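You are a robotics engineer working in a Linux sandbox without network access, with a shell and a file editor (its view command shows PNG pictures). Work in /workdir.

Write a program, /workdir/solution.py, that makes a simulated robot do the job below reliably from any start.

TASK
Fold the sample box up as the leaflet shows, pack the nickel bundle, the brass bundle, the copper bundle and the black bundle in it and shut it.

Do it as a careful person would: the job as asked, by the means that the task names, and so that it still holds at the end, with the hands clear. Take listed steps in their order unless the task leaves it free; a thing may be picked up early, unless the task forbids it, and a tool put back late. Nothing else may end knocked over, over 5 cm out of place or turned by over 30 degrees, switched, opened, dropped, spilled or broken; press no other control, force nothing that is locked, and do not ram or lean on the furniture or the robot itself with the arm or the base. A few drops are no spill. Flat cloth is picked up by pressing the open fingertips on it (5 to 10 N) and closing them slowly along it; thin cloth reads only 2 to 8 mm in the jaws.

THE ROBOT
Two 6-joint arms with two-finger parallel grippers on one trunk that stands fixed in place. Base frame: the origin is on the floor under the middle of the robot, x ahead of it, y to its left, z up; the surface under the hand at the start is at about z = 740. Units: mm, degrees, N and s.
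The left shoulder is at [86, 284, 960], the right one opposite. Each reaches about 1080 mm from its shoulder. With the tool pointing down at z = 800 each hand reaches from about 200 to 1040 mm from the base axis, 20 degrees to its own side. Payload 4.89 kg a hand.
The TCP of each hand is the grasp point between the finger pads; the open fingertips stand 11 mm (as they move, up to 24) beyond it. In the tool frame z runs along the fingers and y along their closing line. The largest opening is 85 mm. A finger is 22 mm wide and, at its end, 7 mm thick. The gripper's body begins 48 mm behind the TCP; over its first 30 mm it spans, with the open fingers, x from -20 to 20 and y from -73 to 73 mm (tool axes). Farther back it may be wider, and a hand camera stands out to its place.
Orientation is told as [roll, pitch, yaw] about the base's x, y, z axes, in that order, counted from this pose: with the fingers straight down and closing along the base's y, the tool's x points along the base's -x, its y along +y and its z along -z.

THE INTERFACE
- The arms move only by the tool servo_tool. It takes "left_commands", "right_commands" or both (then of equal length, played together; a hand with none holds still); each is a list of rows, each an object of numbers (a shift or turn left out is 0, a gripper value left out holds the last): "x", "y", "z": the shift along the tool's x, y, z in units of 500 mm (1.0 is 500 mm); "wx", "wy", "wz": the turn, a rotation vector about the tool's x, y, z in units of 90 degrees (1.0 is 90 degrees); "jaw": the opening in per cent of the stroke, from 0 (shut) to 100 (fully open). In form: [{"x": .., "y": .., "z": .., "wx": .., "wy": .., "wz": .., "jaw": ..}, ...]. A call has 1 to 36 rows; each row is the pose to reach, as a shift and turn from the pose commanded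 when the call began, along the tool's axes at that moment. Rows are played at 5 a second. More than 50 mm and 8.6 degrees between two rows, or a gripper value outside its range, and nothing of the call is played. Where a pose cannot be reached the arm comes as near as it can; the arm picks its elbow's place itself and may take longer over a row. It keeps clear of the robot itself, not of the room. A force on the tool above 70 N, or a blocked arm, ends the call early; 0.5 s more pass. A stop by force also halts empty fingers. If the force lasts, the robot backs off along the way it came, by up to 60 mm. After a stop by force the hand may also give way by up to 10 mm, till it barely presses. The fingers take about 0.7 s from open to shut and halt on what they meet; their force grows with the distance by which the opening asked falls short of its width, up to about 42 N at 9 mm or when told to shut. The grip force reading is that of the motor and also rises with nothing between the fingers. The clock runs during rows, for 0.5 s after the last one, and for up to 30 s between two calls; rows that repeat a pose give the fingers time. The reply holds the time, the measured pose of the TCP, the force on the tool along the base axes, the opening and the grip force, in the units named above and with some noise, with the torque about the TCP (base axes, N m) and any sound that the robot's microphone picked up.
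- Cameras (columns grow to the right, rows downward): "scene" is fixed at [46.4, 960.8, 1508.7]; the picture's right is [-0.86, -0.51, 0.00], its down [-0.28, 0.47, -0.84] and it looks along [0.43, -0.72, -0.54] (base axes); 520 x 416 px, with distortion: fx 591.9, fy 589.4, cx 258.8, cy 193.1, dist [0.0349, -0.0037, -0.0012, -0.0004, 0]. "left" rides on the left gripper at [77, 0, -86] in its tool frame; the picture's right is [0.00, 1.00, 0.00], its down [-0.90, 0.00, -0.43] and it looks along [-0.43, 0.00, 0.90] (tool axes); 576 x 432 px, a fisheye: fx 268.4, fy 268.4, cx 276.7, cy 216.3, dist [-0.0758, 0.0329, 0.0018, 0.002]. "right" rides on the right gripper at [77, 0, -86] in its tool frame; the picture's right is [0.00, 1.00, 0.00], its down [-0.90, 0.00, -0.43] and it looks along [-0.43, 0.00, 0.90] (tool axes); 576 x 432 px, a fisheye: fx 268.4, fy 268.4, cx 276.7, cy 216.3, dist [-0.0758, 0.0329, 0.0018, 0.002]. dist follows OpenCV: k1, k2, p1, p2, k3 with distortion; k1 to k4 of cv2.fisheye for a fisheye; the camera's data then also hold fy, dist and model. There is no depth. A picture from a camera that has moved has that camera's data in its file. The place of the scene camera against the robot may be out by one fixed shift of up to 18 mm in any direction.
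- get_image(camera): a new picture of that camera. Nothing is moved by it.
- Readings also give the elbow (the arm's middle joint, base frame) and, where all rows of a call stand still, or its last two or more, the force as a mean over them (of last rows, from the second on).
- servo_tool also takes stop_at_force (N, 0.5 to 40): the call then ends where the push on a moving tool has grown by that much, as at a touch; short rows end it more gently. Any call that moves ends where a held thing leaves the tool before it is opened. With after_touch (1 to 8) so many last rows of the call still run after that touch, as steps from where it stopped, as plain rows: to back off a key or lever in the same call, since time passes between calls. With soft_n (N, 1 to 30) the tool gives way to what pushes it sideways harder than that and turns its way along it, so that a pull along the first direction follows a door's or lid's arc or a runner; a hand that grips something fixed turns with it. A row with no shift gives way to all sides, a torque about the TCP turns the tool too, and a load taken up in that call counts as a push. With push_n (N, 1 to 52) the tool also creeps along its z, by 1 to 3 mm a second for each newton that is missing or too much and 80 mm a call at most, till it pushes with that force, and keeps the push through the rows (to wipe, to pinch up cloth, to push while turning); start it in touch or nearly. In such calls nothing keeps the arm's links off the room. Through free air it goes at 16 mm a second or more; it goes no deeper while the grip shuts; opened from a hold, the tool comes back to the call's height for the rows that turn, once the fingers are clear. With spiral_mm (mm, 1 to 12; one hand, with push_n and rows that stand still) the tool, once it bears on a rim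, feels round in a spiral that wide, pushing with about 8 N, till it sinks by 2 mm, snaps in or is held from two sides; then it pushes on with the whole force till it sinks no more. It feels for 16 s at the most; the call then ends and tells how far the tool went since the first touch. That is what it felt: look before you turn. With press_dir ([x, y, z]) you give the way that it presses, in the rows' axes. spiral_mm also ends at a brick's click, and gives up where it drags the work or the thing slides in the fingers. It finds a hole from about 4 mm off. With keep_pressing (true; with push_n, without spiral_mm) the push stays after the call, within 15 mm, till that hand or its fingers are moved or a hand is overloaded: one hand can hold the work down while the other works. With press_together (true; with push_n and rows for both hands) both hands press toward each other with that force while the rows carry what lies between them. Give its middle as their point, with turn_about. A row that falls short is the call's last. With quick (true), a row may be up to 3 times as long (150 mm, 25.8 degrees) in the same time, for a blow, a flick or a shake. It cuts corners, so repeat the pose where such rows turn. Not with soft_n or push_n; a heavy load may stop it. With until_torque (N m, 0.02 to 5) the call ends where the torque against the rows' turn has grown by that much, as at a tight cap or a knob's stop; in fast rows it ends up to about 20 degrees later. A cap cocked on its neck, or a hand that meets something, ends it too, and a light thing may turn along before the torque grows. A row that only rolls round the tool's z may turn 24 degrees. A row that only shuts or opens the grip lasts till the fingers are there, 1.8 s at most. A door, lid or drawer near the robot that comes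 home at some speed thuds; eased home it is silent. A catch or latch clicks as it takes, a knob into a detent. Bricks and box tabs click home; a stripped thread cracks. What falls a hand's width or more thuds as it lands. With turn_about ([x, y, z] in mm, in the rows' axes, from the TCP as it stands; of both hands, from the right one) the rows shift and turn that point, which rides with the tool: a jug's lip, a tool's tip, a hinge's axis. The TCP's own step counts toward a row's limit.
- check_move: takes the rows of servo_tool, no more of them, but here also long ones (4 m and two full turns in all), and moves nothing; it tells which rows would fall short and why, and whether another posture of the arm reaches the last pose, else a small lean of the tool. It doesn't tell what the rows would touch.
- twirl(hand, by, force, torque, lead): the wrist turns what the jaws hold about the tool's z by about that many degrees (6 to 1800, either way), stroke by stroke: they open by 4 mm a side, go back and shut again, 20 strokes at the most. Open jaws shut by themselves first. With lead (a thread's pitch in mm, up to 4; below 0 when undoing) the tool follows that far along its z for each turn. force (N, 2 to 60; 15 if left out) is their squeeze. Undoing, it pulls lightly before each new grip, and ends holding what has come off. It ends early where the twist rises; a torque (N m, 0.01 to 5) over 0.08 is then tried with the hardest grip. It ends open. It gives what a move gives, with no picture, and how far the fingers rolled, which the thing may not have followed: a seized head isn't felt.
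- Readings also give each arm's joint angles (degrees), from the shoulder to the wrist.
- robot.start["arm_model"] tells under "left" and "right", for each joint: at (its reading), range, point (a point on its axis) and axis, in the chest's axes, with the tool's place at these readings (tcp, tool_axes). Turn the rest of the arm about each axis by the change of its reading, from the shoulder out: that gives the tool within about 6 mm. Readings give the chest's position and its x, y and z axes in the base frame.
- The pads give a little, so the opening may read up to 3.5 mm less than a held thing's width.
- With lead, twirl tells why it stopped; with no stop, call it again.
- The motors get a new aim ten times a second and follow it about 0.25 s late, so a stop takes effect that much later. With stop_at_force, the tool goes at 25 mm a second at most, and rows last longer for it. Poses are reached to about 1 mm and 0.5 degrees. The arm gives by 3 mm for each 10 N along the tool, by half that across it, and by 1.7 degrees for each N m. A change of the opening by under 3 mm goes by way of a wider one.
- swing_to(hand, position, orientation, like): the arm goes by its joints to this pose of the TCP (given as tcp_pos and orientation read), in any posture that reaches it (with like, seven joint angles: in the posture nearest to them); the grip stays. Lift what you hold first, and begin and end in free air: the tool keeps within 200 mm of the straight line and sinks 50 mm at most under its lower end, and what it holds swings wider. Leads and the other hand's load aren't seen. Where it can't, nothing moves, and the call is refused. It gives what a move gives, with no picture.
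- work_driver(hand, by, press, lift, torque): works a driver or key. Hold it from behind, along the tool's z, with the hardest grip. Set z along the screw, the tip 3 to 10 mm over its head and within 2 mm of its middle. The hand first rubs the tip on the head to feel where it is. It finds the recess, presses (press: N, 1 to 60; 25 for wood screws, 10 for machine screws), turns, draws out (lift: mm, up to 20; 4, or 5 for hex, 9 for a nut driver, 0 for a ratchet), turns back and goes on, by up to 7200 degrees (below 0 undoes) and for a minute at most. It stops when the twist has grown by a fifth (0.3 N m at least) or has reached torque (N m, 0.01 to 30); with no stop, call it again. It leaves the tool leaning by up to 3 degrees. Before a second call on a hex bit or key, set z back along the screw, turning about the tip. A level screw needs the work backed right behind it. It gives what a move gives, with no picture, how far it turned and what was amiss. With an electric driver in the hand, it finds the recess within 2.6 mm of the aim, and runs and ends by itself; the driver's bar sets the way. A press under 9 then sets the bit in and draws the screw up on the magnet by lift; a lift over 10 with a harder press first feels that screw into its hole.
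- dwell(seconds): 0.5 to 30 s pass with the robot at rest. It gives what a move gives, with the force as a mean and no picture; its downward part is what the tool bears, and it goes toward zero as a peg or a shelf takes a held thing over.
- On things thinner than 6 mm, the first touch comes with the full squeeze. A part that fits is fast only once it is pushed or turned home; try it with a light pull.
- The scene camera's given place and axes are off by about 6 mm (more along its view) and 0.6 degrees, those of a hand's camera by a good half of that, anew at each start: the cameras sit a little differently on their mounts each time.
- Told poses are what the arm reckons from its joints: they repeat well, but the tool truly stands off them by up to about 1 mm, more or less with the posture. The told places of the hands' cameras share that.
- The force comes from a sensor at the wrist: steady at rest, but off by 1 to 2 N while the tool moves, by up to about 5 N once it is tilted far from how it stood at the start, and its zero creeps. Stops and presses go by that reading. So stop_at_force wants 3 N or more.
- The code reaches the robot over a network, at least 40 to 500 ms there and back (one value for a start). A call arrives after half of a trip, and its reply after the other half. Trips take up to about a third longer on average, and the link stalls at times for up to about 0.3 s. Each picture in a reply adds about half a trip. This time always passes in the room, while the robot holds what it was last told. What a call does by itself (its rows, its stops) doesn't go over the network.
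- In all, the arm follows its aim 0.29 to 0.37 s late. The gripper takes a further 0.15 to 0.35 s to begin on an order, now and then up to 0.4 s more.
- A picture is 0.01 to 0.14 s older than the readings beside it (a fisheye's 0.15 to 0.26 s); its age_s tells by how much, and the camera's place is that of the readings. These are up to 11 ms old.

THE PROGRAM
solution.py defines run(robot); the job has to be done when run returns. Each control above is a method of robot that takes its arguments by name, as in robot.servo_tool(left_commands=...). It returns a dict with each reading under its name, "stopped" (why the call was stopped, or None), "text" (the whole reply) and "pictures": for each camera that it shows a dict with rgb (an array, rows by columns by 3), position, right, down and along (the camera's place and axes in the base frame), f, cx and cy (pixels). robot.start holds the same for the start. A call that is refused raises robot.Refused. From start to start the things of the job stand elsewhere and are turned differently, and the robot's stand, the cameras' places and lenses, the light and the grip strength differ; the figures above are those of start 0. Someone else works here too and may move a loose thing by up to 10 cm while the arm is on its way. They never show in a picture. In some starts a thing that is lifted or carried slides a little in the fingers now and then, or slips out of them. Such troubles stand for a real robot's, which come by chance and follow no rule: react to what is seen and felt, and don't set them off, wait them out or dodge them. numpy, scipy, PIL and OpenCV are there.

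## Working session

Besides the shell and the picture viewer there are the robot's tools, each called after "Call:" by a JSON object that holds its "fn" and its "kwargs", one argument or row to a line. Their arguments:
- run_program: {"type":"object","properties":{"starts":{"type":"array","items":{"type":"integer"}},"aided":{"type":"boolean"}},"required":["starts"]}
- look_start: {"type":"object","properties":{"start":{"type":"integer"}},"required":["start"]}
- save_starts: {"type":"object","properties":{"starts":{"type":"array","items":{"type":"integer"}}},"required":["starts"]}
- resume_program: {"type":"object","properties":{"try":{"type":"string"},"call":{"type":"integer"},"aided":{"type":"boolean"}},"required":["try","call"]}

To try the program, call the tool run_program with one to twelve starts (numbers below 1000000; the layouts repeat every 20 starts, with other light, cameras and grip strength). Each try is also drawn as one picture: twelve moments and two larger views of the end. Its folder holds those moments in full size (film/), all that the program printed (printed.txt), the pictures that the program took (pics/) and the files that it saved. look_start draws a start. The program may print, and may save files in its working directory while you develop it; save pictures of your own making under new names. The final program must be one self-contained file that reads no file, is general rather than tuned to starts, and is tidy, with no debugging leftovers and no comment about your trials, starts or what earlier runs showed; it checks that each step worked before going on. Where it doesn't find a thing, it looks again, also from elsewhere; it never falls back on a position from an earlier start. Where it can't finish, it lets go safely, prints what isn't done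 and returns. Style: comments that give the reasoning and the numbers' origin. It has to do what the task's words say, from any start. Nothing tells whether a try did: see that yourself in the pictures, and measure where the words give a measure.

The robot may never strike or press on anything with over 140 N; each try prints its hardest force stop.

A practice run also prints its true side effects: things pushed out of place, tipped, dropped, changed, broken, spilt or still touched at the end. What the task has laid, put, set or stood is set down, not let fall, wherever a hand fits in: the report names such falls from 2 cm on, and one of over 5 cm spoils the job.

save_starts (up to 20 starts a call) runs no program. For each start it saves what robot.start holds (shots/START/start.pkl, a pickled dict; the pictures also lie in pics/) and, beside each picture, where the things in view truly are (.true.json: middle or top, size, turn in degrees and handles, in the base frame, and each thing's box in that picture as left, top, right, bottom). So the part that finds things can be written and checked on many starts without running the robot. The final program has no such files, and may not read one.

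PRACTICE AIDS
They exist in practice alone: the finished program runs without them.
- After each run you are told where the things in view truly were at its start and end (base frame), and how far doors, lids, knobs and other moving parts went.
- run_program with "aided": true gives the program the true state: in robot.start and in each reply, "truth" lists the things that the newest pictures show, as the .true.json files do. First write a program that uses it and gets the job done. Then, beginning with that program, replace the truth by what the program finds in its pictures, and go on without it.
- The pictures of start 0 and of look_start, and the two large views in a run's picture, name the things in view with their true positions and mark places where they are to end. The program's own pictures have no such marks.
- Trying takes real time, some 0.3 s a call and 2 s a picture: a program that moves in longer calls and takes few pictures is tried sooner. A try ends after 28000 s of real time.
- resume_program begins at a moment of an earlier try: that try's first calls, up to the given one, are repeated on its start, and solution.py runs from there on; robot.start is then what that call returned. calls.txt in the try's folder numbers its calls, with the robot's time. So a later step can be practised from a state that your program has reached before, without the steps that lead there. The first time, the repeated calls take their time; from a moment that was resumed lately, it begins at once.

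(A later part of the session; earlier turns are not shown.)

View /workdir/runs/039_start76/film.png

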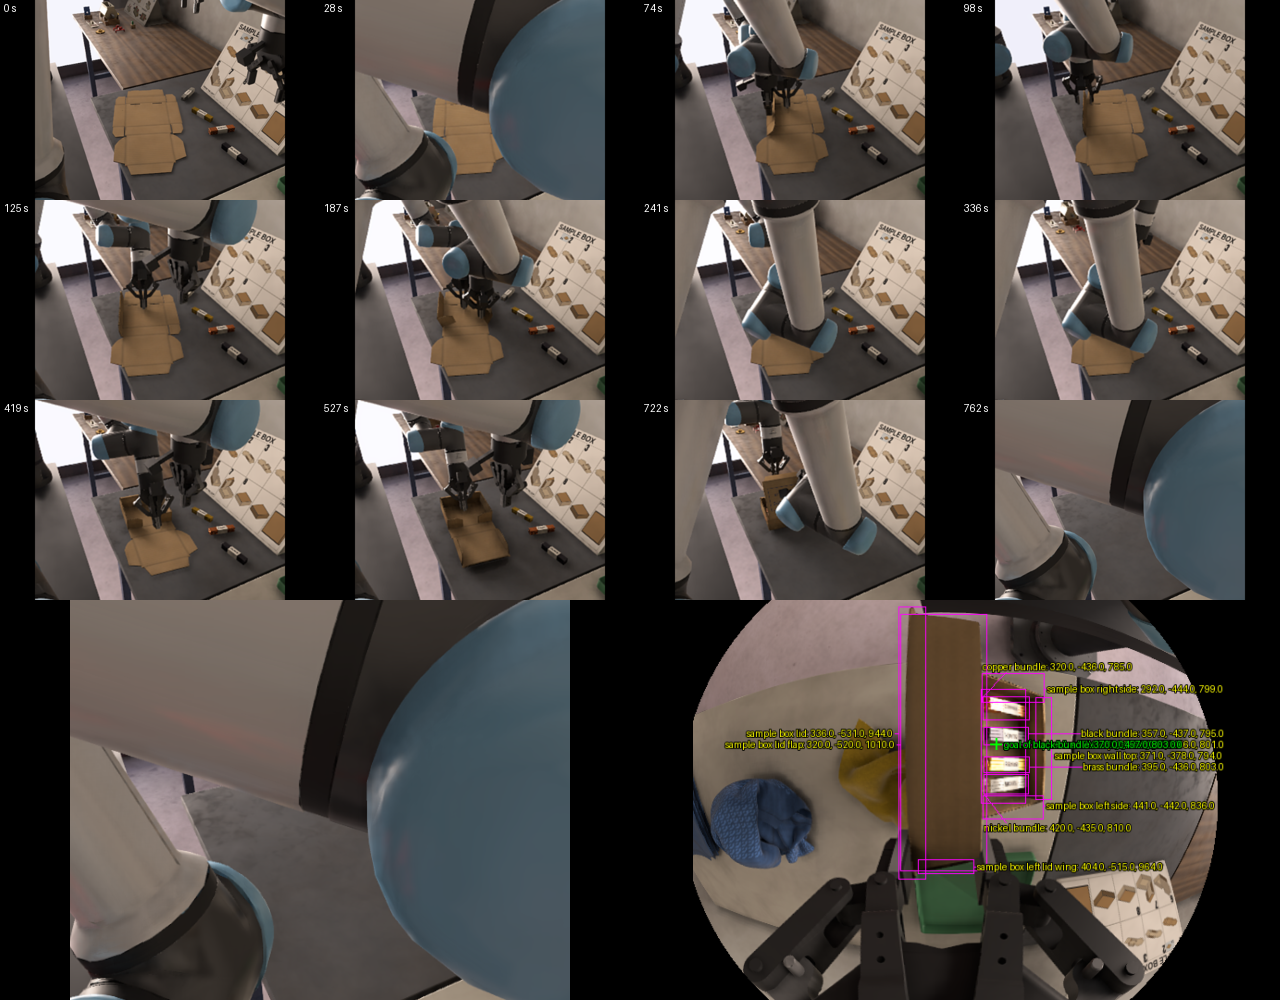

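```bash
cd /workdir && wc -l src/*.py && cat src/e_job.py
```

```text
  121 src/a_model.py
  333 src/b_vision.py
  200 src/c_rig.py
   49 src/d_plan.py
  709 src/e_job.py
    9 src/x_reach.py
   99 src/z_dev.py
 1520 total
# ---------------------------------------------------------------------------------------------------
# The job
# ---------------------------------------------------------------------------------------------------
SPRING_BACK = 0.585  # a crease held bent for some seconds comes to rest at this share of that bend
LATCHED = {"front wall": 89, "wall top": 80, "inner wall": 100, "near side": 89, "far side": 89}
# Each bundle's row in the tray, as the X at which it comes down and the X to which it is then slid. The rows leave
# the wings their way down. Brass is slid up to nickel, so that black and both fingers fit in the gap that is left.
ROWS = {"nickel": (-43, -43), "brass": (-4, -17), "copper": (45, 45), "black": (14, 14)}


class Job:
    def __init__(self, robot):
        self.rig = Rig(robot)
        self.box = self.front = self.rear = None
        self.dazzled = set()        # hands whose camera is too overexposed to show the card
        self.flanks = list(FLANKS)  # in the order in which the sides are folded
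        self.needs = None           # what the folding in hand asks of the box's place
        self.pinned = None          # (hand, Y) while a hand holds the blank down
        self.bundles = {}           # where those lie that are still to be packed
        self.lifted, self.packed = set(), []

    def steps(self):
        """The leaflet's steps with the packing before the last, as (what it does, method, arguments)."""
        return [("find the blank and the bundles", self.survey),
                ("fold one side up", self.fold_side, 0),
                ("slide the blank to where there is room", self.make_room, TRAY_NEEDS),
                ("fold the other side up", self.fold_side, 1),
                ("turn the back ears in", self.fold_ears, "back"),
                ("turn the front ears in", self.fold_ears, "front"),
                ("stand the sides upright", self.straighten_sides),
                ("crease the inner wall", self.crease_inner_wall),
                ("raise the front wall", self.raise_front_wall),
                ("roll the front wall over and latch it", self.latch_front_wall),
                ("slide the box to where there is room", self.make_room, LID_NEEDS),
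                ("fold the near wing in", self.fold_wing, "near"),
                ("fold the far wing in", self.fold_wing, "far"),
                ("crease the flap", self.crease_flap),
                ("raise the back wall", self.raise_back_wall),
                *((f"pack the {name} bundle", self.pack, name) for name in BUNDLES),
                ("shut the lid", self.shut_lid),
                ("take the hands away", self.park, *SIDE)]

    def attempt(self, step, *arguments):
        """Do a step. After a hitch: let go, see where everything is by now, and begin the step again."""
        for tries in range(1, 5):
            try:
                if tries > 1 and self.box:
                    self.take_stock()
                    if self.needs:
                        self.make_room(self.needs)
                return step(*arguments)
            except Hitch:
                self.withdraw()
                if tries == 4:
                    raise

    # ----- poses in the box's frame

    def finger(self, tip, fingers=(0, 0, -1), camera=(1, 0, 0), opening=0.0):
        return tip_pose(self.box.point(tip), tool(self.box.vector(fingers), self.box.vector(camera)), opening)

    def straddle(self, first, second, x=0.0):
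        """Open fingers whose tips' inner edges are at two (Y, Z) points, the first nearer the front."""
        first, second = np.asarray(first, float), np.asarray(second, float)
        across = second - first
        return self.finger((x, *(first + second) / 2), (0, across[1], -across[0]), opening=np.linalg.norm(across))

    def outward(self, hand):
        return 1 if hand == self.rear else -1

    def other(self, hand):
        return self.front if hand == self.rear else self.rear

    def headroom(self):
        """The height at which fingertips pass safely over the box as it is now."""
        return max(110, max(face[:, 2].max() for face in self.box.faces()) - TABLE + 40)

    def park(self, *hands):
        goals = {hand: (np.array([380, SIDE[hand] * 520, TABLE + 290]), LEVEL, 0.0) for hand in hands}
        goals = {hand: goal for hand, goal in goals.items() if np.linalg.norm(self.rig.pose(hand)[0] - goal[0]) > 10}
        if goals:
            self.rig.travel(goals, 210)

    # ----- looking

    def overview(self, x):
        """Both cameras 510 mm over the table, where each sees all of it."""
        self.rig.travel({hand: camera_pose((x, SIDE[hand] * 200, TABLE + 510), (-1, 0, 0), 0) for hand in SIDE}, 250)
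        return [self.rig.look(hand) for hand in SIDE]

    def survey(self):
        """Find the flat blank, and use it to calibrate the hand cameras, whose mounts are some 4 mm out."""
        rig = self.rig
        for x in (400, 460, 340):
            views = self.overview(x)
            box, share = max((fit_box([view], Box(search_box(view, Box((420, 0, 90)), 280, range(0, 360, 4))), np.zeros(6))
                              for view in views), key=lambda fit: fit[1])
            if share > 0.6:
                break
        else:
            raise Hitch("the blank is not to be seen")
        self.rear, self.front = ("left", "right") if box.handed < 0 else ("right", "left")
        self.park(self.front)
        fits = {}
        for hand in (self.rear, self.front):
            # Seen with the camera on three sides of the hand, an error of the mount and of the blank part ways.
            own = [view for view in views if view.hand == hand]
            for heading in (75, 0, -75):
                camera = np.array([*spoke(180 + SIDE[hand] * heading), 0])
                rig.travel({hand: camera_pose(box.point((0, 55, 300)) - 70 * camera, camera, 20)})
                own.append(rig.look(hand))
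            fits[hand] = fit_box(own, box, rig.corrections[hand])
            if hand == self.rear:
                self.park(hand)
        self.dazzled = {hand for hand, (_, share) in fits.items() if share < 0.7}
        if len(self.dazzled) == 2:
            raise Hitch("the views of the blank do not agree")
        self.box = fits[self.rear if self.front in self.dazzled else self.front][0]
        self.bundles = self.loose_bundles(views)

    def loose_bundles(self, views, middle=(520, 0), radius=400):
        found = find_bundles([view for view in views if view.hand not in self.dazzled], np.array(middle), radius)
        return {name: place for name, place in found.items() if name not in self.packed and not self.box.holds(place[:2])}

    def take_stock(self, x=400):
        """Look over the whole table again: somebody may have moved the box or a bundle."""
        views = self.overview(x)
        self.locate(min(views, key=lambda view: (view.hand in self.dazzled, abs(view.eye[1] - self.box.place[1]))))
        self.bundles.update(self.loose_bundles(views))
        self.park(*SIDE)

    def locate(self, view):
        """Update the box's place from a view, searching round if somebody has moved it. Returns whether found.

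        In its right place 80 % or more of the box's edges match, in a wrong one seldom more than 40 %.
        """
        box, share = fit_box([view], self.box)
        if share < 0.7:
            place = search_box(view, self.box, 130, self.box.place[2] + np.arange(-44, 45, 4))
            place = search_box(view, self.box.changed(place), 20, place[2] + np.arange(-6, 7, 2))
            box, share = max((box, share), fit_box([view], self.box.changed(place)), key=lambda fit: fit[1])
        if share > 0.5:
            self.box = box
        return share > 0.5

    def watcher(self, hand):
        """The hand that does this one's looking: itself or, if its camera is dazzled, the other one."""
        if hand not in self.dazzled:
            return hand
        self.park(hand)
        self.unpin()
        return self.other(hand)

    def inspect(self, hand, y):
        """Look down on the box from over a place on its length, and update where it is."""
        watcher = self.watcher(hand)
        for x, further, z in ((-40, 0, 270), (10, 40, 330)):
            eye = self.box.point((x, y + further * self.outward(watcher), z))
            self.rig.travel({watcher: camera_pose(eye, self.box.vector((1, 0, 0)), 15)}, self.headroom())
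            view = self.rig.look(watcher)
            if self.locate(view):
                if watcher != hand:
                    self.stand_back(watcher)
                return view
        raise Hitch("the box is not to be seen")

    def glance(self, hand):
        """A look from where the hand is, just before it touches the box. Returns how far that has been moved."""
        place = self.box.place
        if hand not in self.dazzled:
            self.locate(self.rig.look(hand))
        return np.linalg.norm((self.box.place - place)[:2])

    def measure(self, view, name, low=0, high=112):
        self.box.bend[name] = measure_bend(view, self.box, name, np.arange(low, high + 1, 2))
        return self.box.bend[name]

    # ----- holding the blank down

    def pin(self, hand, y, lean):
        """Press a leaning finger on the blank, then have the other hand look at how it lies.

        The lean keeps the gripper out of the other hand's way. 36 N holds against a 15 N push on an edge.
        """
        rig, other, out = self.rig, self.other(hand), self.outward(hand)

        def at(z):
            return self.finger((0, y, z), (0, -out * lean, -1), (0, out, 0))

        if self.pinned == (hand, y):
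            return other
        self.unpin()
        self.stand_back(other)
        rig.travel({hand: at(110)}, self.headroom())
        if self.glance(hand) > 10:
            raise Hitch("the box was moved while the hand was on its way")
        rig.move(hand, at(60))
        if rig.move(hand, at(11), stop_at_force=6):
            raise Hitch("the holding finger met something on its way down")
        self.pinned, place, pose = (hand, y), self.box.place, at(7)
        rig.move(hand, pose)
        rig.play({hand: [pose] * 6}, push_n=36, keep_pressing=True, press_dir=[float(v) for v in pose[1].T @ -UP])
        rig.aim[hand] = rig.pose(hand)
        if other not in self.dazzled:
            self.inspect(other, y - 105 * out)
        if np.linalg.norm((self.box.place - place)[:2]) > 10:
            raise Hitch("the box was moved before it was held")
        return other

    def unpin(self):
        if self.pinned:
            hand, self.pinned = self.pinned[0], None
            self.rig.move(hand, shifted(self.rig.aim[hand], 20 * UP), step=10)
            self.rig.aim[hand] = self.rig.pose(hand)
            self.rig.move(hand, shifted(self.rig.aim[hand], 100 * UP), step=40)

    def stand_back(self, hand):
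        """Get a free hand out of the way, to its own end of the box."""
        out = self.outward(hand)
        if out * self.box.local(self.rig.tip(hand))[1] < 230:
            tip = self.box.point((0, 280 * out, 220))
            tip[0] = max(tip[0], 400)
            self.rig.travel({hand: tip_pose(tip, LEVEL)}, self.headroom())

    def withdraw(self):
        """Let go of everything and lift both hands clear, the one that holds the blank down last."""
        holder = self.pinned and self.pinned[0]
        for hand in sorted(SIDE, key=lambda h: h == holder):
            with contextlib.suppress(Hitch):
                if hand == holder:
                    self.unpin()
                self.rig.aim[hand] = pose = self.rig.pose(hand)
                if self.rig.opening(hand) > 1.5:
                    self.rig.grip(hand, min(STROKE, self.rig.opening(hand) + 20))
                self.rig.move(hand, shifted(pose, UP * max(0, TABLE + 200 - self.rig.tip(hand)[2])), step=15)

    # ----- folding a panel that lies flat

    def lift_edge(self, hand, edge, out, radius, push, angle):
        """Lift a flat panel's edge by friction, as nothing gets under card that lies on the table.

        The side of the shut fingertips is pressed against the edge and swung up about the crease; a fresh
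        crease takes some 7 N at the edge. Returns how far out from its expected place the edge was met.
        """
        rig = self.rig
        camera = out if out[1] else (1, 0, 0)

        def at(beyond, z):
            return self.finger(edge + out * (beyond + 11) + UP * z, camera=camera)

        def beyond(position):
            return (self.box.local(position) - edge) @ out - 11

        rig.travel({hand: at(7, 110)}, detour=60 if out[0] else 0)
        rig.move(hand, at(7, 28))
        idle, z = rig.force(hand), 0.9  # the tips just miss the table and cover 2 mm of the card's edge
        rig.play({hand: [at(7, h) for h in (23, 18, 13, 8, 5, 3.5, 2.2, z)]}, stop_at_force=5)
        if rig.tip(hand)[2] > TABLE + 2.5:
            raise Hitch("something lies where the finger has to go down")
        depth = -0.7 * push / STIFFNESS
        rig.move(hand, at(depth, z), step=3)
        for _ in range(6):
            felt = (rig.force(hand) - idle) @ self.box.vector(out)
            if felt > push - 1 or depth < -14:
                break
            depth -= (push + 0.5 - felt) / STIFFNESS
            rig.move(hand, at(depth, z), step=2)
        met = beyond(rig.pose(hand)[0])
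        if felt > 2 * push:
            rig.move(hand, at(9, z + 2))
            raise Hitch("the card's edge is not where it was seen")
        if felt < push / 2:
            rig.move(hand, at(7, 20))
            return 0.0  # an earlier try has already lifted it
        swing = radius + depth - met  # a smaller circle than the edge's keeps the push on
        rig.play({hand: [at(met - radius + swing * c, z + swing * s) for c, s in spoke(np.arange(5, angle + 1, 5)).T]})
        return met

    def fold(self, hand, name, along, length, peak, hold, aside=0, lean=0.0, push=14):
        """Bend a panel up to `peak` and hold it there, so that it takes a set.

        Card sticks to the pads, so the fingertip moves along the arc of the place that it touches.
        `aside` and `lean` take the finger toward its own side, away from the holding hand.
        """
        _, hinge, out, _ = PANELS[name]
        out = np.array([*out, 0.0])
        hinge, camera = np.array([hinge[0], hinge[1] + along, 0.0]), out if out[1] else (1, 0, 0)
        met = self.lift_edge(hand, hinge + out * length, out, length, push, 55)

        def at(reach, z, share=1):
            tip = hinge + out * (reach + 11 + met) + [0, aside * share, z]
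            return self.finger(tip, (0, -lean * np.clip(1 - reach / length, 0, 1), -1), camera)

        def on_face(angle, gap=CARD / 2):
            reach, z = (length - 12) * spoke(angle) + gap * spoke(angle - 90)
< truncated lines 305-440 >
...all does not stay up")

    def latch_front_wall(self):
        """Squeeze the inner wall down over the ears, then press on the wall's top till the tabs click home."""
        rig, hand, presser = self.rig, self.pin(self.rear, 25, 0.6), self.rear

        def ready(y, z):
            return self.straddle((y, z), (y, z) + 65 * spoke(40), 38)

        # One fingertip backs the front wall, the other follows the inner wall 30 mm from its crease. Listed are
        # how far that wall has dipped below level, where its crease then is, and the backing tip's height.
        squeeze = [self.straddle((-70.5, backing), (y, z) + 30 * spoke(-dip) + CARD / 2 * spoke(90 - dip), 38)
                   for dip, y, z, backing in ((5, -68, 51.4, 22), (20, -67.5, 51, 21), (35, -67, 50.5, 20), (50, -66, 50, 19),
                                              (65, -65, 50, 19), (78, -63.5, 49, 19), (90, -62, 48, 18))]
        rig.travel({hand: ready(-150, 85)})
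        rig.move(hand, ready(-94, 18), step=15)
        rig.move(hand, ready(-80, 21), ready(-70, 22), step=4)
        for done, pose in enumerate(squeeze, 1):
            rig.move(hand, pose, step=5)
            if rig.opening(hand) > pose[2] + 13:
                break  # the inner wall has slipped off the fingertip and stands edgewise between the fingers
        else:
            rig.grip(hand, 0)
        # Front wall, ear and inner wall make three layers between the fingers.
        if not (6 < rig.opening(hand) < 14 and self.press_tabs_home(hand, presser)):
            rig.move(hand, *squeeze[:done][::-1], ready(-70, 22), ready(-94, 18), step=5)  # as it came, or it hooks
            rig.move(hand, ready(-150, 85), step=15)
            raise Hitch("the tabs did not click into their slots")
        rig.grip(hand, 25)
        rig.move(hand, shifted(rig.aim[hand], 90 * UP), step=20)
        self.stand_back(hand)
        self.box.bend.update(LATCHED)
        if self.measure(self.inspect(presser, 30), "front wall", 30, 92) < 72:
            raise Hitch("the front wall has come undone")
        self.box.bend.update(LATCHED)

    def press_tabs_home(self, pincher, presser):
        """Press the pinched inner wall down its last 3 mm. Returns whether the tabs clicked.

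        Bending the 7 mm strip on top takes some 35 N. The pinch holds the tabs over their slots but also
        brakes the wall, so it pulls downward and is slackened step by step, which sweeps the tabs across the slots.
        """
        def on_top(z):
            # The wall's ridge, at Y = -62, has to meet the flat of the fingertips' end, not its corner.
            return within_roll(presser, self.finger((-45, -63.5, z), (0.3, -0.3, -1), (-1, 0, 0)))

        rig, clicks, pinch = self.rig, self.rig.clicks, self.rig.aim[pincher]
        self.unpin()
        rig.travel({presser: on_top(100)})
        rig.move(presser, on_top(60))
        rig.move(presser, on_top(44), step=3, stop_at_force=5)
        touch = rig.aim[presser]
        for depth in (17, 19, 21):
            rig.move(presser, shifted(touch, -depth * UP), step=2)
            for opening in (4.4, 7.6, 11):
                if rig.clicks == clicks:
                    rig.play({pincher: [(pinch[0] - 5 * UP, pinch[1], opening)] * 4})
            if rig.clicks > clicks:
                break
            touch = shifted(touch, self.box.vector((0, 1, 0)))
            rig.move(presser, touch, step=4)
            rig.move(pincher, (*pinch[:2], 0))
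        rig.move(presser, touch, step=4)
        rig.move(presser, shifted(touch, 30 * UP), shifted(touch, self.box.vector((0, 100, 70))), step=15)
        return rig.clicks > clicks

    # ----- the lid

    def fold_wing(self, flank):
        """A wing has to stand a little past square to enter the tray."""
        hand = self.pin(self.front, 155, 0.5)
        self.crease(hand, f"{flank} wing", 95, 230, along=182, length=35.5, hold=5, aside=18, lean=0.25, push=15)

    def crease_flap(self):
        """The flap is only started: its spring against the front wall is what keeps the lid shut."""
        hand = self.pin(self.front, 155, 0.5)
        self.crease(hand, "flap", 56, 230, along=0, length=36, hold=0.5, push=15)

    def on_lid(self, wall, lid, distance, gap=0):
        """(Y, Z) of a point on the lid's outside, that far from its crease, at these two bends."""
        return ([69, CARD / 2] + 43 * spoke(wall) + distance * spoke(wall + lid)
                + (CARD / 2 + gap) * spoke(wall + lid - 90))

    def raise_back_wall(self):
        """Swing the lid up by a wing till a finger fits under it, then push it upright."""
        rig, hand, self.needs = self.rig, self.pin(self.front, -10, 0.5), None
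        if self.box.bend["back wall"] < 20:
            fingers, spot = -unit([0, 1, 1]), np.array([-72, 188 - 69, 20])  # from the back wall's crease

            def on_wing(angle, opening, back=0):
                swing = turn((1, 0, 0), angle)
                tip = [0, 69, CARD / 2] + swing @ (spot - back * fingers)
                return (*self.finger(tip, swing @ fingers, swing @ [0, 1, 0])[:2], opening)

            rig.travel({hand: on_wing(0, 25, 45)}, 80)
            rig.move(hand, on_wing(0, 25), step=15)
            rig.grip(hand, 0)
            if rig.opening(hand) < 0.8:
                raise Hitch("the fingers missed the wing")
            rig.play({hand: [on_wing(angle, 0) for angle in range(3, 61, 3)]})
            rig.wait(2)
            rig.play({hand: [on_wing(angle, 0) for angle in range(55, 29, -5)]})
            rig.grip(hand, 25)
            rig.move(hand, on_wing(30, 25, 60), shifted(on_wing(30, 0, 60), self.box.vector((0, 120, 20))), step=20)
            self.box.bend["back wall"] = 26

        def under(wall, lid, distance):
            # The finger leans back by 35 degrees, so that only its tip's edge touches the lid.
            return self.finger((-50, *self.on_lid(wall, lid, distance) + 11 * spoke(-35)), (0, *-spoke(55)), (0, *spoke(-35)))

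        rig.travel({hand: under(22, 0, 155)}, 0)
        rig.move(hand, under(22, 0, 115))
        rig.move(hand, under(40, 0, 112), under(60, 0, 105), under(80, 0, 100), under(90, 3, 100), under(90, 25, 100), step=10)
        rig.wait(4)
        rig.move(hand, under(80, 10, 100), under(45, 5, 100), shifted(under(45, 5, 100), self.box.vector((0, 70, 0))), step=15)
        self.park(hand)
        self.unpin()
        self.box.bend.update({"back wall": 46, "lid": 10})
        if self.measure(self.inspect(self.front, -20), "back wall", 0, 70) < 34:
            raise Hitch("the back wall does not stay up")

    # ----- packing

    def over(self, hand, place, z, opening=38):
        """Fingers across a bundle. The camera goes on the robot's side of the hand, away from the leaflet."""
        along = np.array([*spoke(place[2]), 0])
        camera = along * np.sign(along @ [-1, 0.35 * SIDE[hand], 0] or 1)
        return (*tip_pose((*place[:2], TABLE + z), tool(-UP, camera), BUNDLE[1])[:2], opening)

    def fetcher(self, place):
        """The front hand packs, as the lid is not in its way, unless the bundle is out of its reach."""
        return self.front if np.linalg.norm(from_shoulder(self.front, place)) < REACH else self.rear

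    def hover(self, hand, place, opening=38):
        self.park(self.other(hand))
        pose = within_reach(hand, self.over(hand, place, 130, opening))
        self.rig.travel({hand: pose}, self.headroom() if np.linalg.norm(pose[0] - self.rig.aim[hand][0]) > 30 else 0)

    def find(self, name):
        """Hover over a bundle and return where it lies just now."""
        for search in range(5):
            if name not in self.bundles:
                self.take_stock((400, 470, 340, 540, 400)[search])
            if name in self.bundles:
                place = self.bundles.pop(name)
                hand = self.watcher(self.fetcher(place))
                self.hover(hand, place)
                seen = self.loose_bundles([self.rig.look(hand)], place, 130).get(name)
                if seen is not None:
                    self.bundles[name] = seen
                    if np.linalg.norm((seen - place)[:2]) < 25:
                        return seen
        raise Hitch(f"the {name} bundle is not to be seen")

    def newcomer(self, hand):
        """The place of a bundle in the tray that is none of those already packed, or None."""
        places = bundles_in_tray(self.inspect(hand, -10), self.box)
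        rows = [self.box.point((ROWS[name][1], 0, 0))[:2] for name in self.packed]
        apart = np.reshape([np.sum((place[:2] - row) ** 2) for place in places for row in rows], (len(places), len(rows)))
        known = linear_sum_assignment(apart)[0]
        return next((place for number, place in enumerate(places) if number not in known), None)

    def in_row(self, name, place, askew=90):
        off = self.box.local([*place[:2], TABLE])[:2] - (ROWS[name][1], 2)
        return np.all(abs(off) < (13, 17)) and abs(wrap(2 * (place[2] - self.box.place[2]))) <= 2 * askew

    def pack(self, name):
        """Lay a bundle in its row. One that has slipped from the fingers is looked for in the tray first."""
        place = self.newcomer(self.front) if name in self.lifted else None
        if place is None or not self.in_row(name, place, askew=15):
            place = self.find(name) if place is None else place
            hand = self.fetcher(place)
            self.carry_in(hand, name, place)
            place = self.newcomer(hand)
            if place is None or not self.in_row(name, place):
                raise Hitch(f"the {name} bundle does not lie in its row")
        self.bundles.pop(name, None)
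        self.packed.append(name)

    def carry_in(self, hand, name, place):
        rig = self.rig
        floor, opening = (CARD, 27) if self.box.holds(place[:2]) else (0, 38)
        self.hover(hand, place, opening)
        rig.move(hand, self.over(hand, place, 55 if floor else 32, opening))
        if rig.move(hand, self.over(hand, place, floor + 7.5, opening), stop_at_force=6):
            raise Hitch(f"a finger came down on something at the {name} bundle")
        rig.grip(hand, 0)
        if not 12 < rig.opening(hand) < 21:
            raise Hitch(f"the {name} bundle is not between the fingers")
        self.lifted.add(name)
        way = [self.over(hand, place, z, 0) for z in (floor + 20, 75)]
        x, y, z = self.box.local(way[-1][0])
        if y > 20 and not floor:  # round the raised lid, with room for the gripper's 73 mm beside its 72
            way += [(self.box.point((np.copysign(max(abs(x), 175), x), to, z)), way[-1][1], 0) for to in (y, -10)]
        try:
            rig.move(hand, *way, carrying=True)
            self.lay_in_row(hand, name)
        except Hitch:
            if rig.opening(hand) > 12:  # still held: put it back rather than let it fall
                rig.travel({hand: way[-1]}, 75, carrying=True)
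                rig.move(hand, *way[::-1], carrying=True)
                rig.move(hand, self.over(hand, place, floor + 5, 0), step=5, stop_at_force=4)
            raise

    def lay_in_row(self, hand, name):
        """Lower the held bundle till it is felt to lie on the tray's floor, and let go."""
        rig, (entry, row) = self.rig, ROWS[name]

        def at(x, z, opening=0):
            return (*self.finger((x, 3, z), camera=(0, -1, 0), opening=BUNDLE[1])[:2], opening)

        def lower(x, z):
            rig.move(hand, at(x, z), step=5, stop_at_force=4, carrying=True)
            if rig.tip(hand)[2] > TABLE + 25:  # it is 10.5 on the floor, 28.5 on another bundle
                raise Hitch(f"the {name} bundle does not go down into its row")

        rig.travel({hand: at(entry, 100)}, 75, carrying=True)
        self.glance(hand)
        rig.move(hand, at(entry, 100), at(entry, 64), carrying=True)
        if entry != row:
            lower(entry, 13.5)
            rig.move(hand, *(shifted(rig.aim[hand], self.box.vector((to - entry, 0, 1))) for to in (row - 2, row)),
                     step=5, carrying=True)
        lower(row, 7)
        if rig.opening(hand) < 12:
            raise Hitch(f"the {name} bundle has slipped out of the fingers")
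        rig.grip(hand, 21.5)
        rig.move(hand, at(row, 130, 21.5), step=20)

    def shut_lid(self):
        """Bring the lid down with one hand while a finger of the other guides the flap in behind the front wall."""
        rig, hand, guide = self.rig, self.rear, self.front
        self.park(hand)
        self.inspect(guide, -10)

        def span(wall, lid, distance, slope=None, gap=0):
            # One fingertip is on the lid; the other, 75 mm off, trails behind it and ends against the back wall.
            first = self.on_lid(wall, lid, distance, gap)
            if slope:
                return self.straddle(first, first + 75 * spoke(-slope), -45)
            return self.straddle(first, (71, first[1] - np.sqrt(75 ** 2 - (71 - first[0]) ** 2)), -45)

        def on_flap(y, z):
            return self.finger((0, y - 10.8, z - 3.8), (0, 0.18, -1), (0, -1, 0))

        ready = span(42, 8, 95, 55, gap=25)
        rig.travel({guide: on_flap(-125, 70), hand: shifted(ready, self.box.vector((0, 30, 30)))}, 150)
        rig.move(hand, ready, span(46, 10, 95, 55), span(70, 12, 95, 55), span(88, 20, 95, 52), span(89, 40, 90, 45), step=10)
        rig.move(hand, span(89, 55, 70, 42), span(89, 65, 62), span(89, 72, 62), step=6)
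        # The guide takes the flap by its very edge and pushes it 5 mm past the inner wall's face, at Y = -60.
        rig.move(guide, on_flap(-90, 60), step=8)
        rows = {guide: [], hand: []}
        for y, z, lid in ((-86, 59.5, 72), (-82, 59, 72), (-79, 57.5, 71.5), (-76, 56, 71), (-72.5, 54, 70.5),
                          (-69, 52.5, 70), (-65.5, 51.5, 69.5), (-62, 50.5, 69), (-59, 50.5, 69), (-55.5, 50.5, 69)):
            rows[guide].append(on_flap(y, z))
            rows[hand].append(span(89, lid, 62))
        rig.play(rows)
        rig.move(hand, span(89, 73, 62), span(89, 80, 62), step=1.5)
        rig.move(guide, on_flap(-80, 53), on_flap(-120, 100), step=8)
        rig.move(hand, span(89, 90, 62), span(89, 97, 62), step=2)  # past square, as the arm gives
        rig.wait(8)
        rig.move(hand, shifted(rig.aim[hand], 20 * UP), step=4)
        rig.move(hand, shifted(rig.aim[hand], 120 * UP))
        self.stand_back(guide)
        self.box.bend.update({"back wall": 88, "lid": 92, "flap": 88})
        # Seen from behind, a lid that has risen by 5 degrees or more shows beyond the front wall.
        if self.measure(self.inspect(hand, 190), "lid", 30, 92) < 82:
            raise Hitch("the lid does not stay shut")


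def run(robot):
    job = Job(robot)
    steps = job.steps()
    for index, (what, *step) in enumerate(steps):
        try:
            job.attempt(*step)
        except Hitch as hitch:
            print(f"Could not {what}: {hitch}. Not done:", "; ".join(later[0] for later in steps[index:]))
            return
```

```bash
cd /workdir && cat src/d_plan.py
```

```text
# ---------------------------------------------------------------------------------------------------
# Choosing where the blank should lie
# ---------------------------------------------------------------------------------------------------
def patch(x_from, x_to, y_from, y_to):
    """The rim of a rectangle, as points about 8 mm apart."""
    return rim([(x_from, y_from), (x_to, y_from), (x_to, y_to), (x_from, y_to)])


def rim(outline):
    outline = np.asarray(outline, float)
    return np.vstack([np.linspace(a, b, int(np.linalg.norm(b - a) / 8) + 2)
                      for a, b in zip(outline, np.roll(outline, -1, 0))])


# What the two halves of the folding need, in the box's frame: the patches of table that card or a finger
# covers (a finger takes 29 mm beyond the edge that it lifts), and where each arm's wrist has to go.
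TRAY_NEEDS = {"room": np.vstack([patch(-149, -76, -14, 44), patch(-125, 120, -128, 128), patch(-72, 72, -163, -69),
                                 patch(-14, 14, -189, -160)]),
              "front": [(0, -170), (115, -105), (38, -230), (38, -296)], "rear": [(145, 30), (115, 105), (0, 162)]}
LID_NEEDS = {"room": np.vstack([patch(-137, -72, 168, 214), patch(-122, 108, 100, 225), patch(-60, 60, 240, 276),
                                patch(-14, 14, 276, 305), patch(-100, 80, -72, 100)]),
             "front": [(0, -130)], "rear": [(126, 200), (83, 250), (60, 264), (0, 295), (-40, 350), (-40, 410), (-40, 475)]}


def spare_reach(box, hand, wrists):
    """A wrist meets the trunk nearer than x = 180, and its own arm's base within 280 mm of that arm's axis."""
    wrists = box.point(np.c_[wrists, np.zeros(len(wrists))])
    return min(wrists[:, 0].min() - 180, np.linalg.norm(from_shoulder(hand, wrists), axis=1).min() - 280)


def spare_room(box, bundles, room):
    """The least gap between these points of the table and a bundle."""
    spots = box.point(np.c_[room, np.zeros(len(room))])[:, :2]
    return min((gap_to_bundle(spots, place).min() for place in bundles.values()), default=99)


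def choose_place(box, bundles, needs, hands):
    """The nearest place at which no bundle is in the fingers' way and both arms reach all that they must."""
    def cost(move):
        there, halfway = box.changed(box.place + move), box.changed(box.place + move / 2)
        reach = min(spare_reach(there, hand, needs[role]) for role, hand in hands.items())
        return (np.hypot(*move[:2]) / 20 + abs(move[2]) / 14 + 1.5 * np.any(move) + max(0, 18 - reach) ** 2 / 16
                + max(0, 18 - spare_room(there, bundles, needs["room"])) ** 2 / 16
                + max(0, min(4, now) - spare_room(halfway, bundles, needs["room"])) ** 2 / 12)

    # The blank may already overhang the table's near edge, so it comes 24 mm nearer at the most.
    now = spare_room(box, bundles, needs["room"])
    moves = np.stack(np.meshgrid(np.arange(-24, 49, 12), np.arange(-84, 85, 14), np.arange(-32, 33, 4)), -1)
    return box.place + min(moves.reshape(-1, 3), key=cost)
```

```bash
cd /workdir && sed -n 250,400p src/e_job.py
```

```text
        def beyond(position):
            return (self.box.local(position) - edge) @ out - 11

        rig.travel({hand: at(7, 110)}, detour=60 if out[0] else 0)
        rig.move(hand, at(7, 28))
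        idle, z = rig.force(hand), 0.9  # the tips just miss the table and cover 2 mm of the card's edge
        rig.play({hand: [at(7, h) for h in (23, 18, 13, 8, 5, 3.5, 2.2, z)]}, stop_at_force=5)
        if rig.tip(hand)[2] > TABLE + 2.5:
            raise Hitch("something lies where the finger has to go down")
        depth = -0.7 * push / STIFFNESS
        rig.move(hand, at(depth, z), step=3)
        for _ in range(6):
            felt = (rig.force(hand) - idle) @ self.box.vector(out)
            if felt > push - 1 or depth < -14:
                break
            depth -= (push + 0.5 - felt) / STIFFNESS
            rig.move(hand, at(depth, z), step=2)
        met = beyond(rig.pose(hand)[0])
        if felt > 2 * push:
            rig.move(hand, at(9, z + 2))
            raise Hitch("the card's edge is not where it was seen")
        if felt < push / 2:
            rig.move(hand, at(7, 20))
            return 0.0  # an earlier try has already lifted it
        swing = radius + depth - met  # a smaller circle than the edge's keeps the push on
        rig.play({hand: [at(met - radius + swing * c, z + swing * s) for c, s in spoke(np.arange(5, angle + 1, 5)).T]})
        return met

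    def fold(self, hand, name, along, length, peak, hold, aside=0, lean=0.0, push=14):
        """Bend a panel up to `peak` and hold it there, so that it takes a set.

        Card sticks to the pads, so the fingertip moves along the arc of the place that it touches.
        `aside` and `lean` take the finger toward its own side, away from the holding hand.
        """
        _, hinge, out, _ = PANELS[name]
        out = np.array([*out, 0.0])
        hinge, camera = np.array([hinge[0], hinge[1] + along, 0.0]), out if out[1] else (1, 0, 0)
        met = self.lift_edge(hand, hinge + out * length, out, length, push, 55)

        def at(reach, z, share=1):
            tip = hinge + out * (reach + 11 + met) + [0, aside * share, z]
            return self.finger(tip, (0, -lean * np.clip(1 - reach / length, 0, 1), -1), camera)

        def on_face(angle, gap=CARD / 2):
            reach, z = (length - 12) * spoke(angle) + gap * spoke(angle - 90)
            return at(reach, z + CARD / 2)

        rows = line(self.rig.aim[hand], at(length + 9, 0.8 * length, 0), 10)
        # Let go, the panel stands at about 28 degrees: high enough to be pushed over from outside.
        rows += line(rows[-1], at(length + 5, 5), 10)
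        rows += [at(length * c + CARD / 2, max(4, length * s - 11)) for c, s in spoke(np.arange(15, 91, 7.5)).T]
        if peak > 90:
            rows += [on_face(angle) for angle in np.linspace(97, peak, int((peak - 90) / 8) + 1)]
        self.rig.play({hand: rows})
        self.rig.wait(hold)
        rows = [on_face(angle, 4) for angle in np.linspace(peak, 80, int((peak - 80) / 18) + 2)]
        clear = at(length * max(0.3, spoke(peak * SPRING_BACK)[0]) + 6, length - 12)
        rows += line(rows[-1], clear, 15)
        self.rig.play({hand: line(self.rig.aim[hand], rows[0], 15)[:-1] + rows + line(clear, shifted(clear, 80 * UP), 25)})
        self.box.bend[name] = peak * SPRING_BACK

    def crease(self, hand, name, rest, look_from, **how):
        """Fold a panel so that it stays at `rest`, and look whether it does."""
        self.fold(hand, name, peak=rest / SPRING_BACK + 4, **how)  # the arm gives by about 4 degrees
        if self.measure(self.inspect(hand, look_from), name) < rest - 14:
            raise Hitch(f"the {name} does not stay folded")

    # ----- the tray

    def fold_side(self, which):
        """The near side comes first, as no bundle lies there, unless it is too near the robot to be reached."""
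        if which == 0:
            self.flanks = list(FLANKS)[::1 if spare_reach(self.box, self.rear, [(139, 30)]) > 0 else -1]
        hand = self.pin(self.front, -25, 0.65)
        self.crease(hand, f"{self.flanks[which]} side", 78, 80, along=0, length=43.5, hold=5, aside=30)

    def make_room(self, needs):
        """Slide the box, by the side that was folded first, to where the bundles and the trunk are out of the way."""
        self.needs, hand, rig = needs, self.rear, self.rig
        goal = choose_place(self.box, self.bundles, needs, {"front": self.front, "rear": self.rear})
        if np.all(goal == self.box.place):
            return
        self.unpin()
        self.stand_back(self.front)
        x = FLANKS[self.flanks[0]] * (76.5 + 24 * spoke(self.box.bend[f"{self.flanks[0]} side"])[0])

        def at(z, opening):
            return self.finger((x, 0, z), camera=(0, 1, 0), opening=opening)

        rig.travel({hand: at(110, 36)})
        rig.move(hand, at(55, 36))
        if rig.move(hand, at(20, 36), stop_at_force=5):
            raise Hitch("the fingers met the side instead of passing it")
        rig.grip(hand, 0)
        if rig.opening(hand) < 0.8:
            raise Hitch("the fingers missed the side")
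        start, rows = self.box.place, []
        for place in np.linspace(start, goal, int(np.linalg.norm(goal - start) / 3) + 2):
            self.box = self.box.changed(place)
            rows.append(at(20, 0))
        rig.play({hand: rows})
        rig.grip(hand, 30)
        rig.move(hand, at(110, 30))
        self.inspect(hand, 60)
        if np.linalg.norm(self.box.place - goal) > 10:
            raise Hitch("the box did not slide as far as it had to")

    def fold_ears(self, end):
        """Swing both ears of one end round by 155 degrees, from which they spring back to square."""
        way = 1 if end == "back" else -1
        hand = self.pin(self.front, -25, 0.65) if end == "back" else self.pin(self.rear, 25, 0.6)
        for flank, sign in FLANKS.items():
            def at(angle, gap=0, z=None):
                # The finger bears on the ear 38 mm from its crease. It thickens upward, so it starts with its
                # flat side on the near ear, and leans outward on the far one, where the arm has room for that.
                normal = spoke(angle)
                spot = [79.5, 66] + 38 * spoke(angle + 90) + normal * (CARD / 2 + gap)
                if flank == "near" and angle < 90:
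                    x, y = spot + 11 * normal
                    return self.finger((x, way * y, z or 20), camera=(normal[0], way * normal[1], 0))
                x, y = spot + [np.clip(28 * normal[0], -7, 7), 11]
                lean = max(0, normal[0])
                return self.finger((sign * x, way * y, z or 20 - 10 * lean), (-sign * 0.36 * lean, 0, -1), (0, way, 0))

            if self.box.bend[f"{flank} {end} ear"] < 45:
                self.rig.travel({hand: at(0, 18, 110)}, detour=40)
                self.rig.move(hand, at(0, 18), at(0, 4), *(at(angle) for angle in range(0, 161, 8)))
                self.rig.wait(3)
                self.rig.move(hand, *(at(angle, 3) for angle in range(160, 69, -15)), at(70, 3, 100))
                self.box.bend.update({f"{flank} {end} ear": 88, f"{flank} side": 68})
        view = self.inspect(hand, 80 * way)
        for flank in FLANKS:
            self.measure(view, f"{flank} side", 40)
        for name in (f"{flank} {end} ear" for flank in FLANKS):
            # Turned in, an ear hides in front of other card; all that shows is whether it still sticks out.
            self.box.bend[name] = measure_bend(view, self.box, name, [10, 88, 88])
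        if min(self.box.bend[f"{flank} {end} ear"] for flank in FLANKS) < 45:
            raise Hitch(f"a {end} ear still sticks out")

    def straighten_sides(self):
        """Bending the ears has opened the sides to 68 degrees, which lifts the ears too high for the front wall."""
        hand = self.pin(self.rear, 25, 0.6)
        for flank, sign in FLANKS.items():
            def at(x, z):
                return self.finger((sign * (x + 7), -30, z), camera=(0, -1, 0))

            self.rig.travel({hand: at(108, 110)}, detour=40)
            self.rig.move(hand, at(108, 29), at(92, 29))
            # The finger thickens upward, so with its tip here the side stands at 91 degrees, on its ears.
            self.rig.move(hand, at(79, 29), step=5)
```

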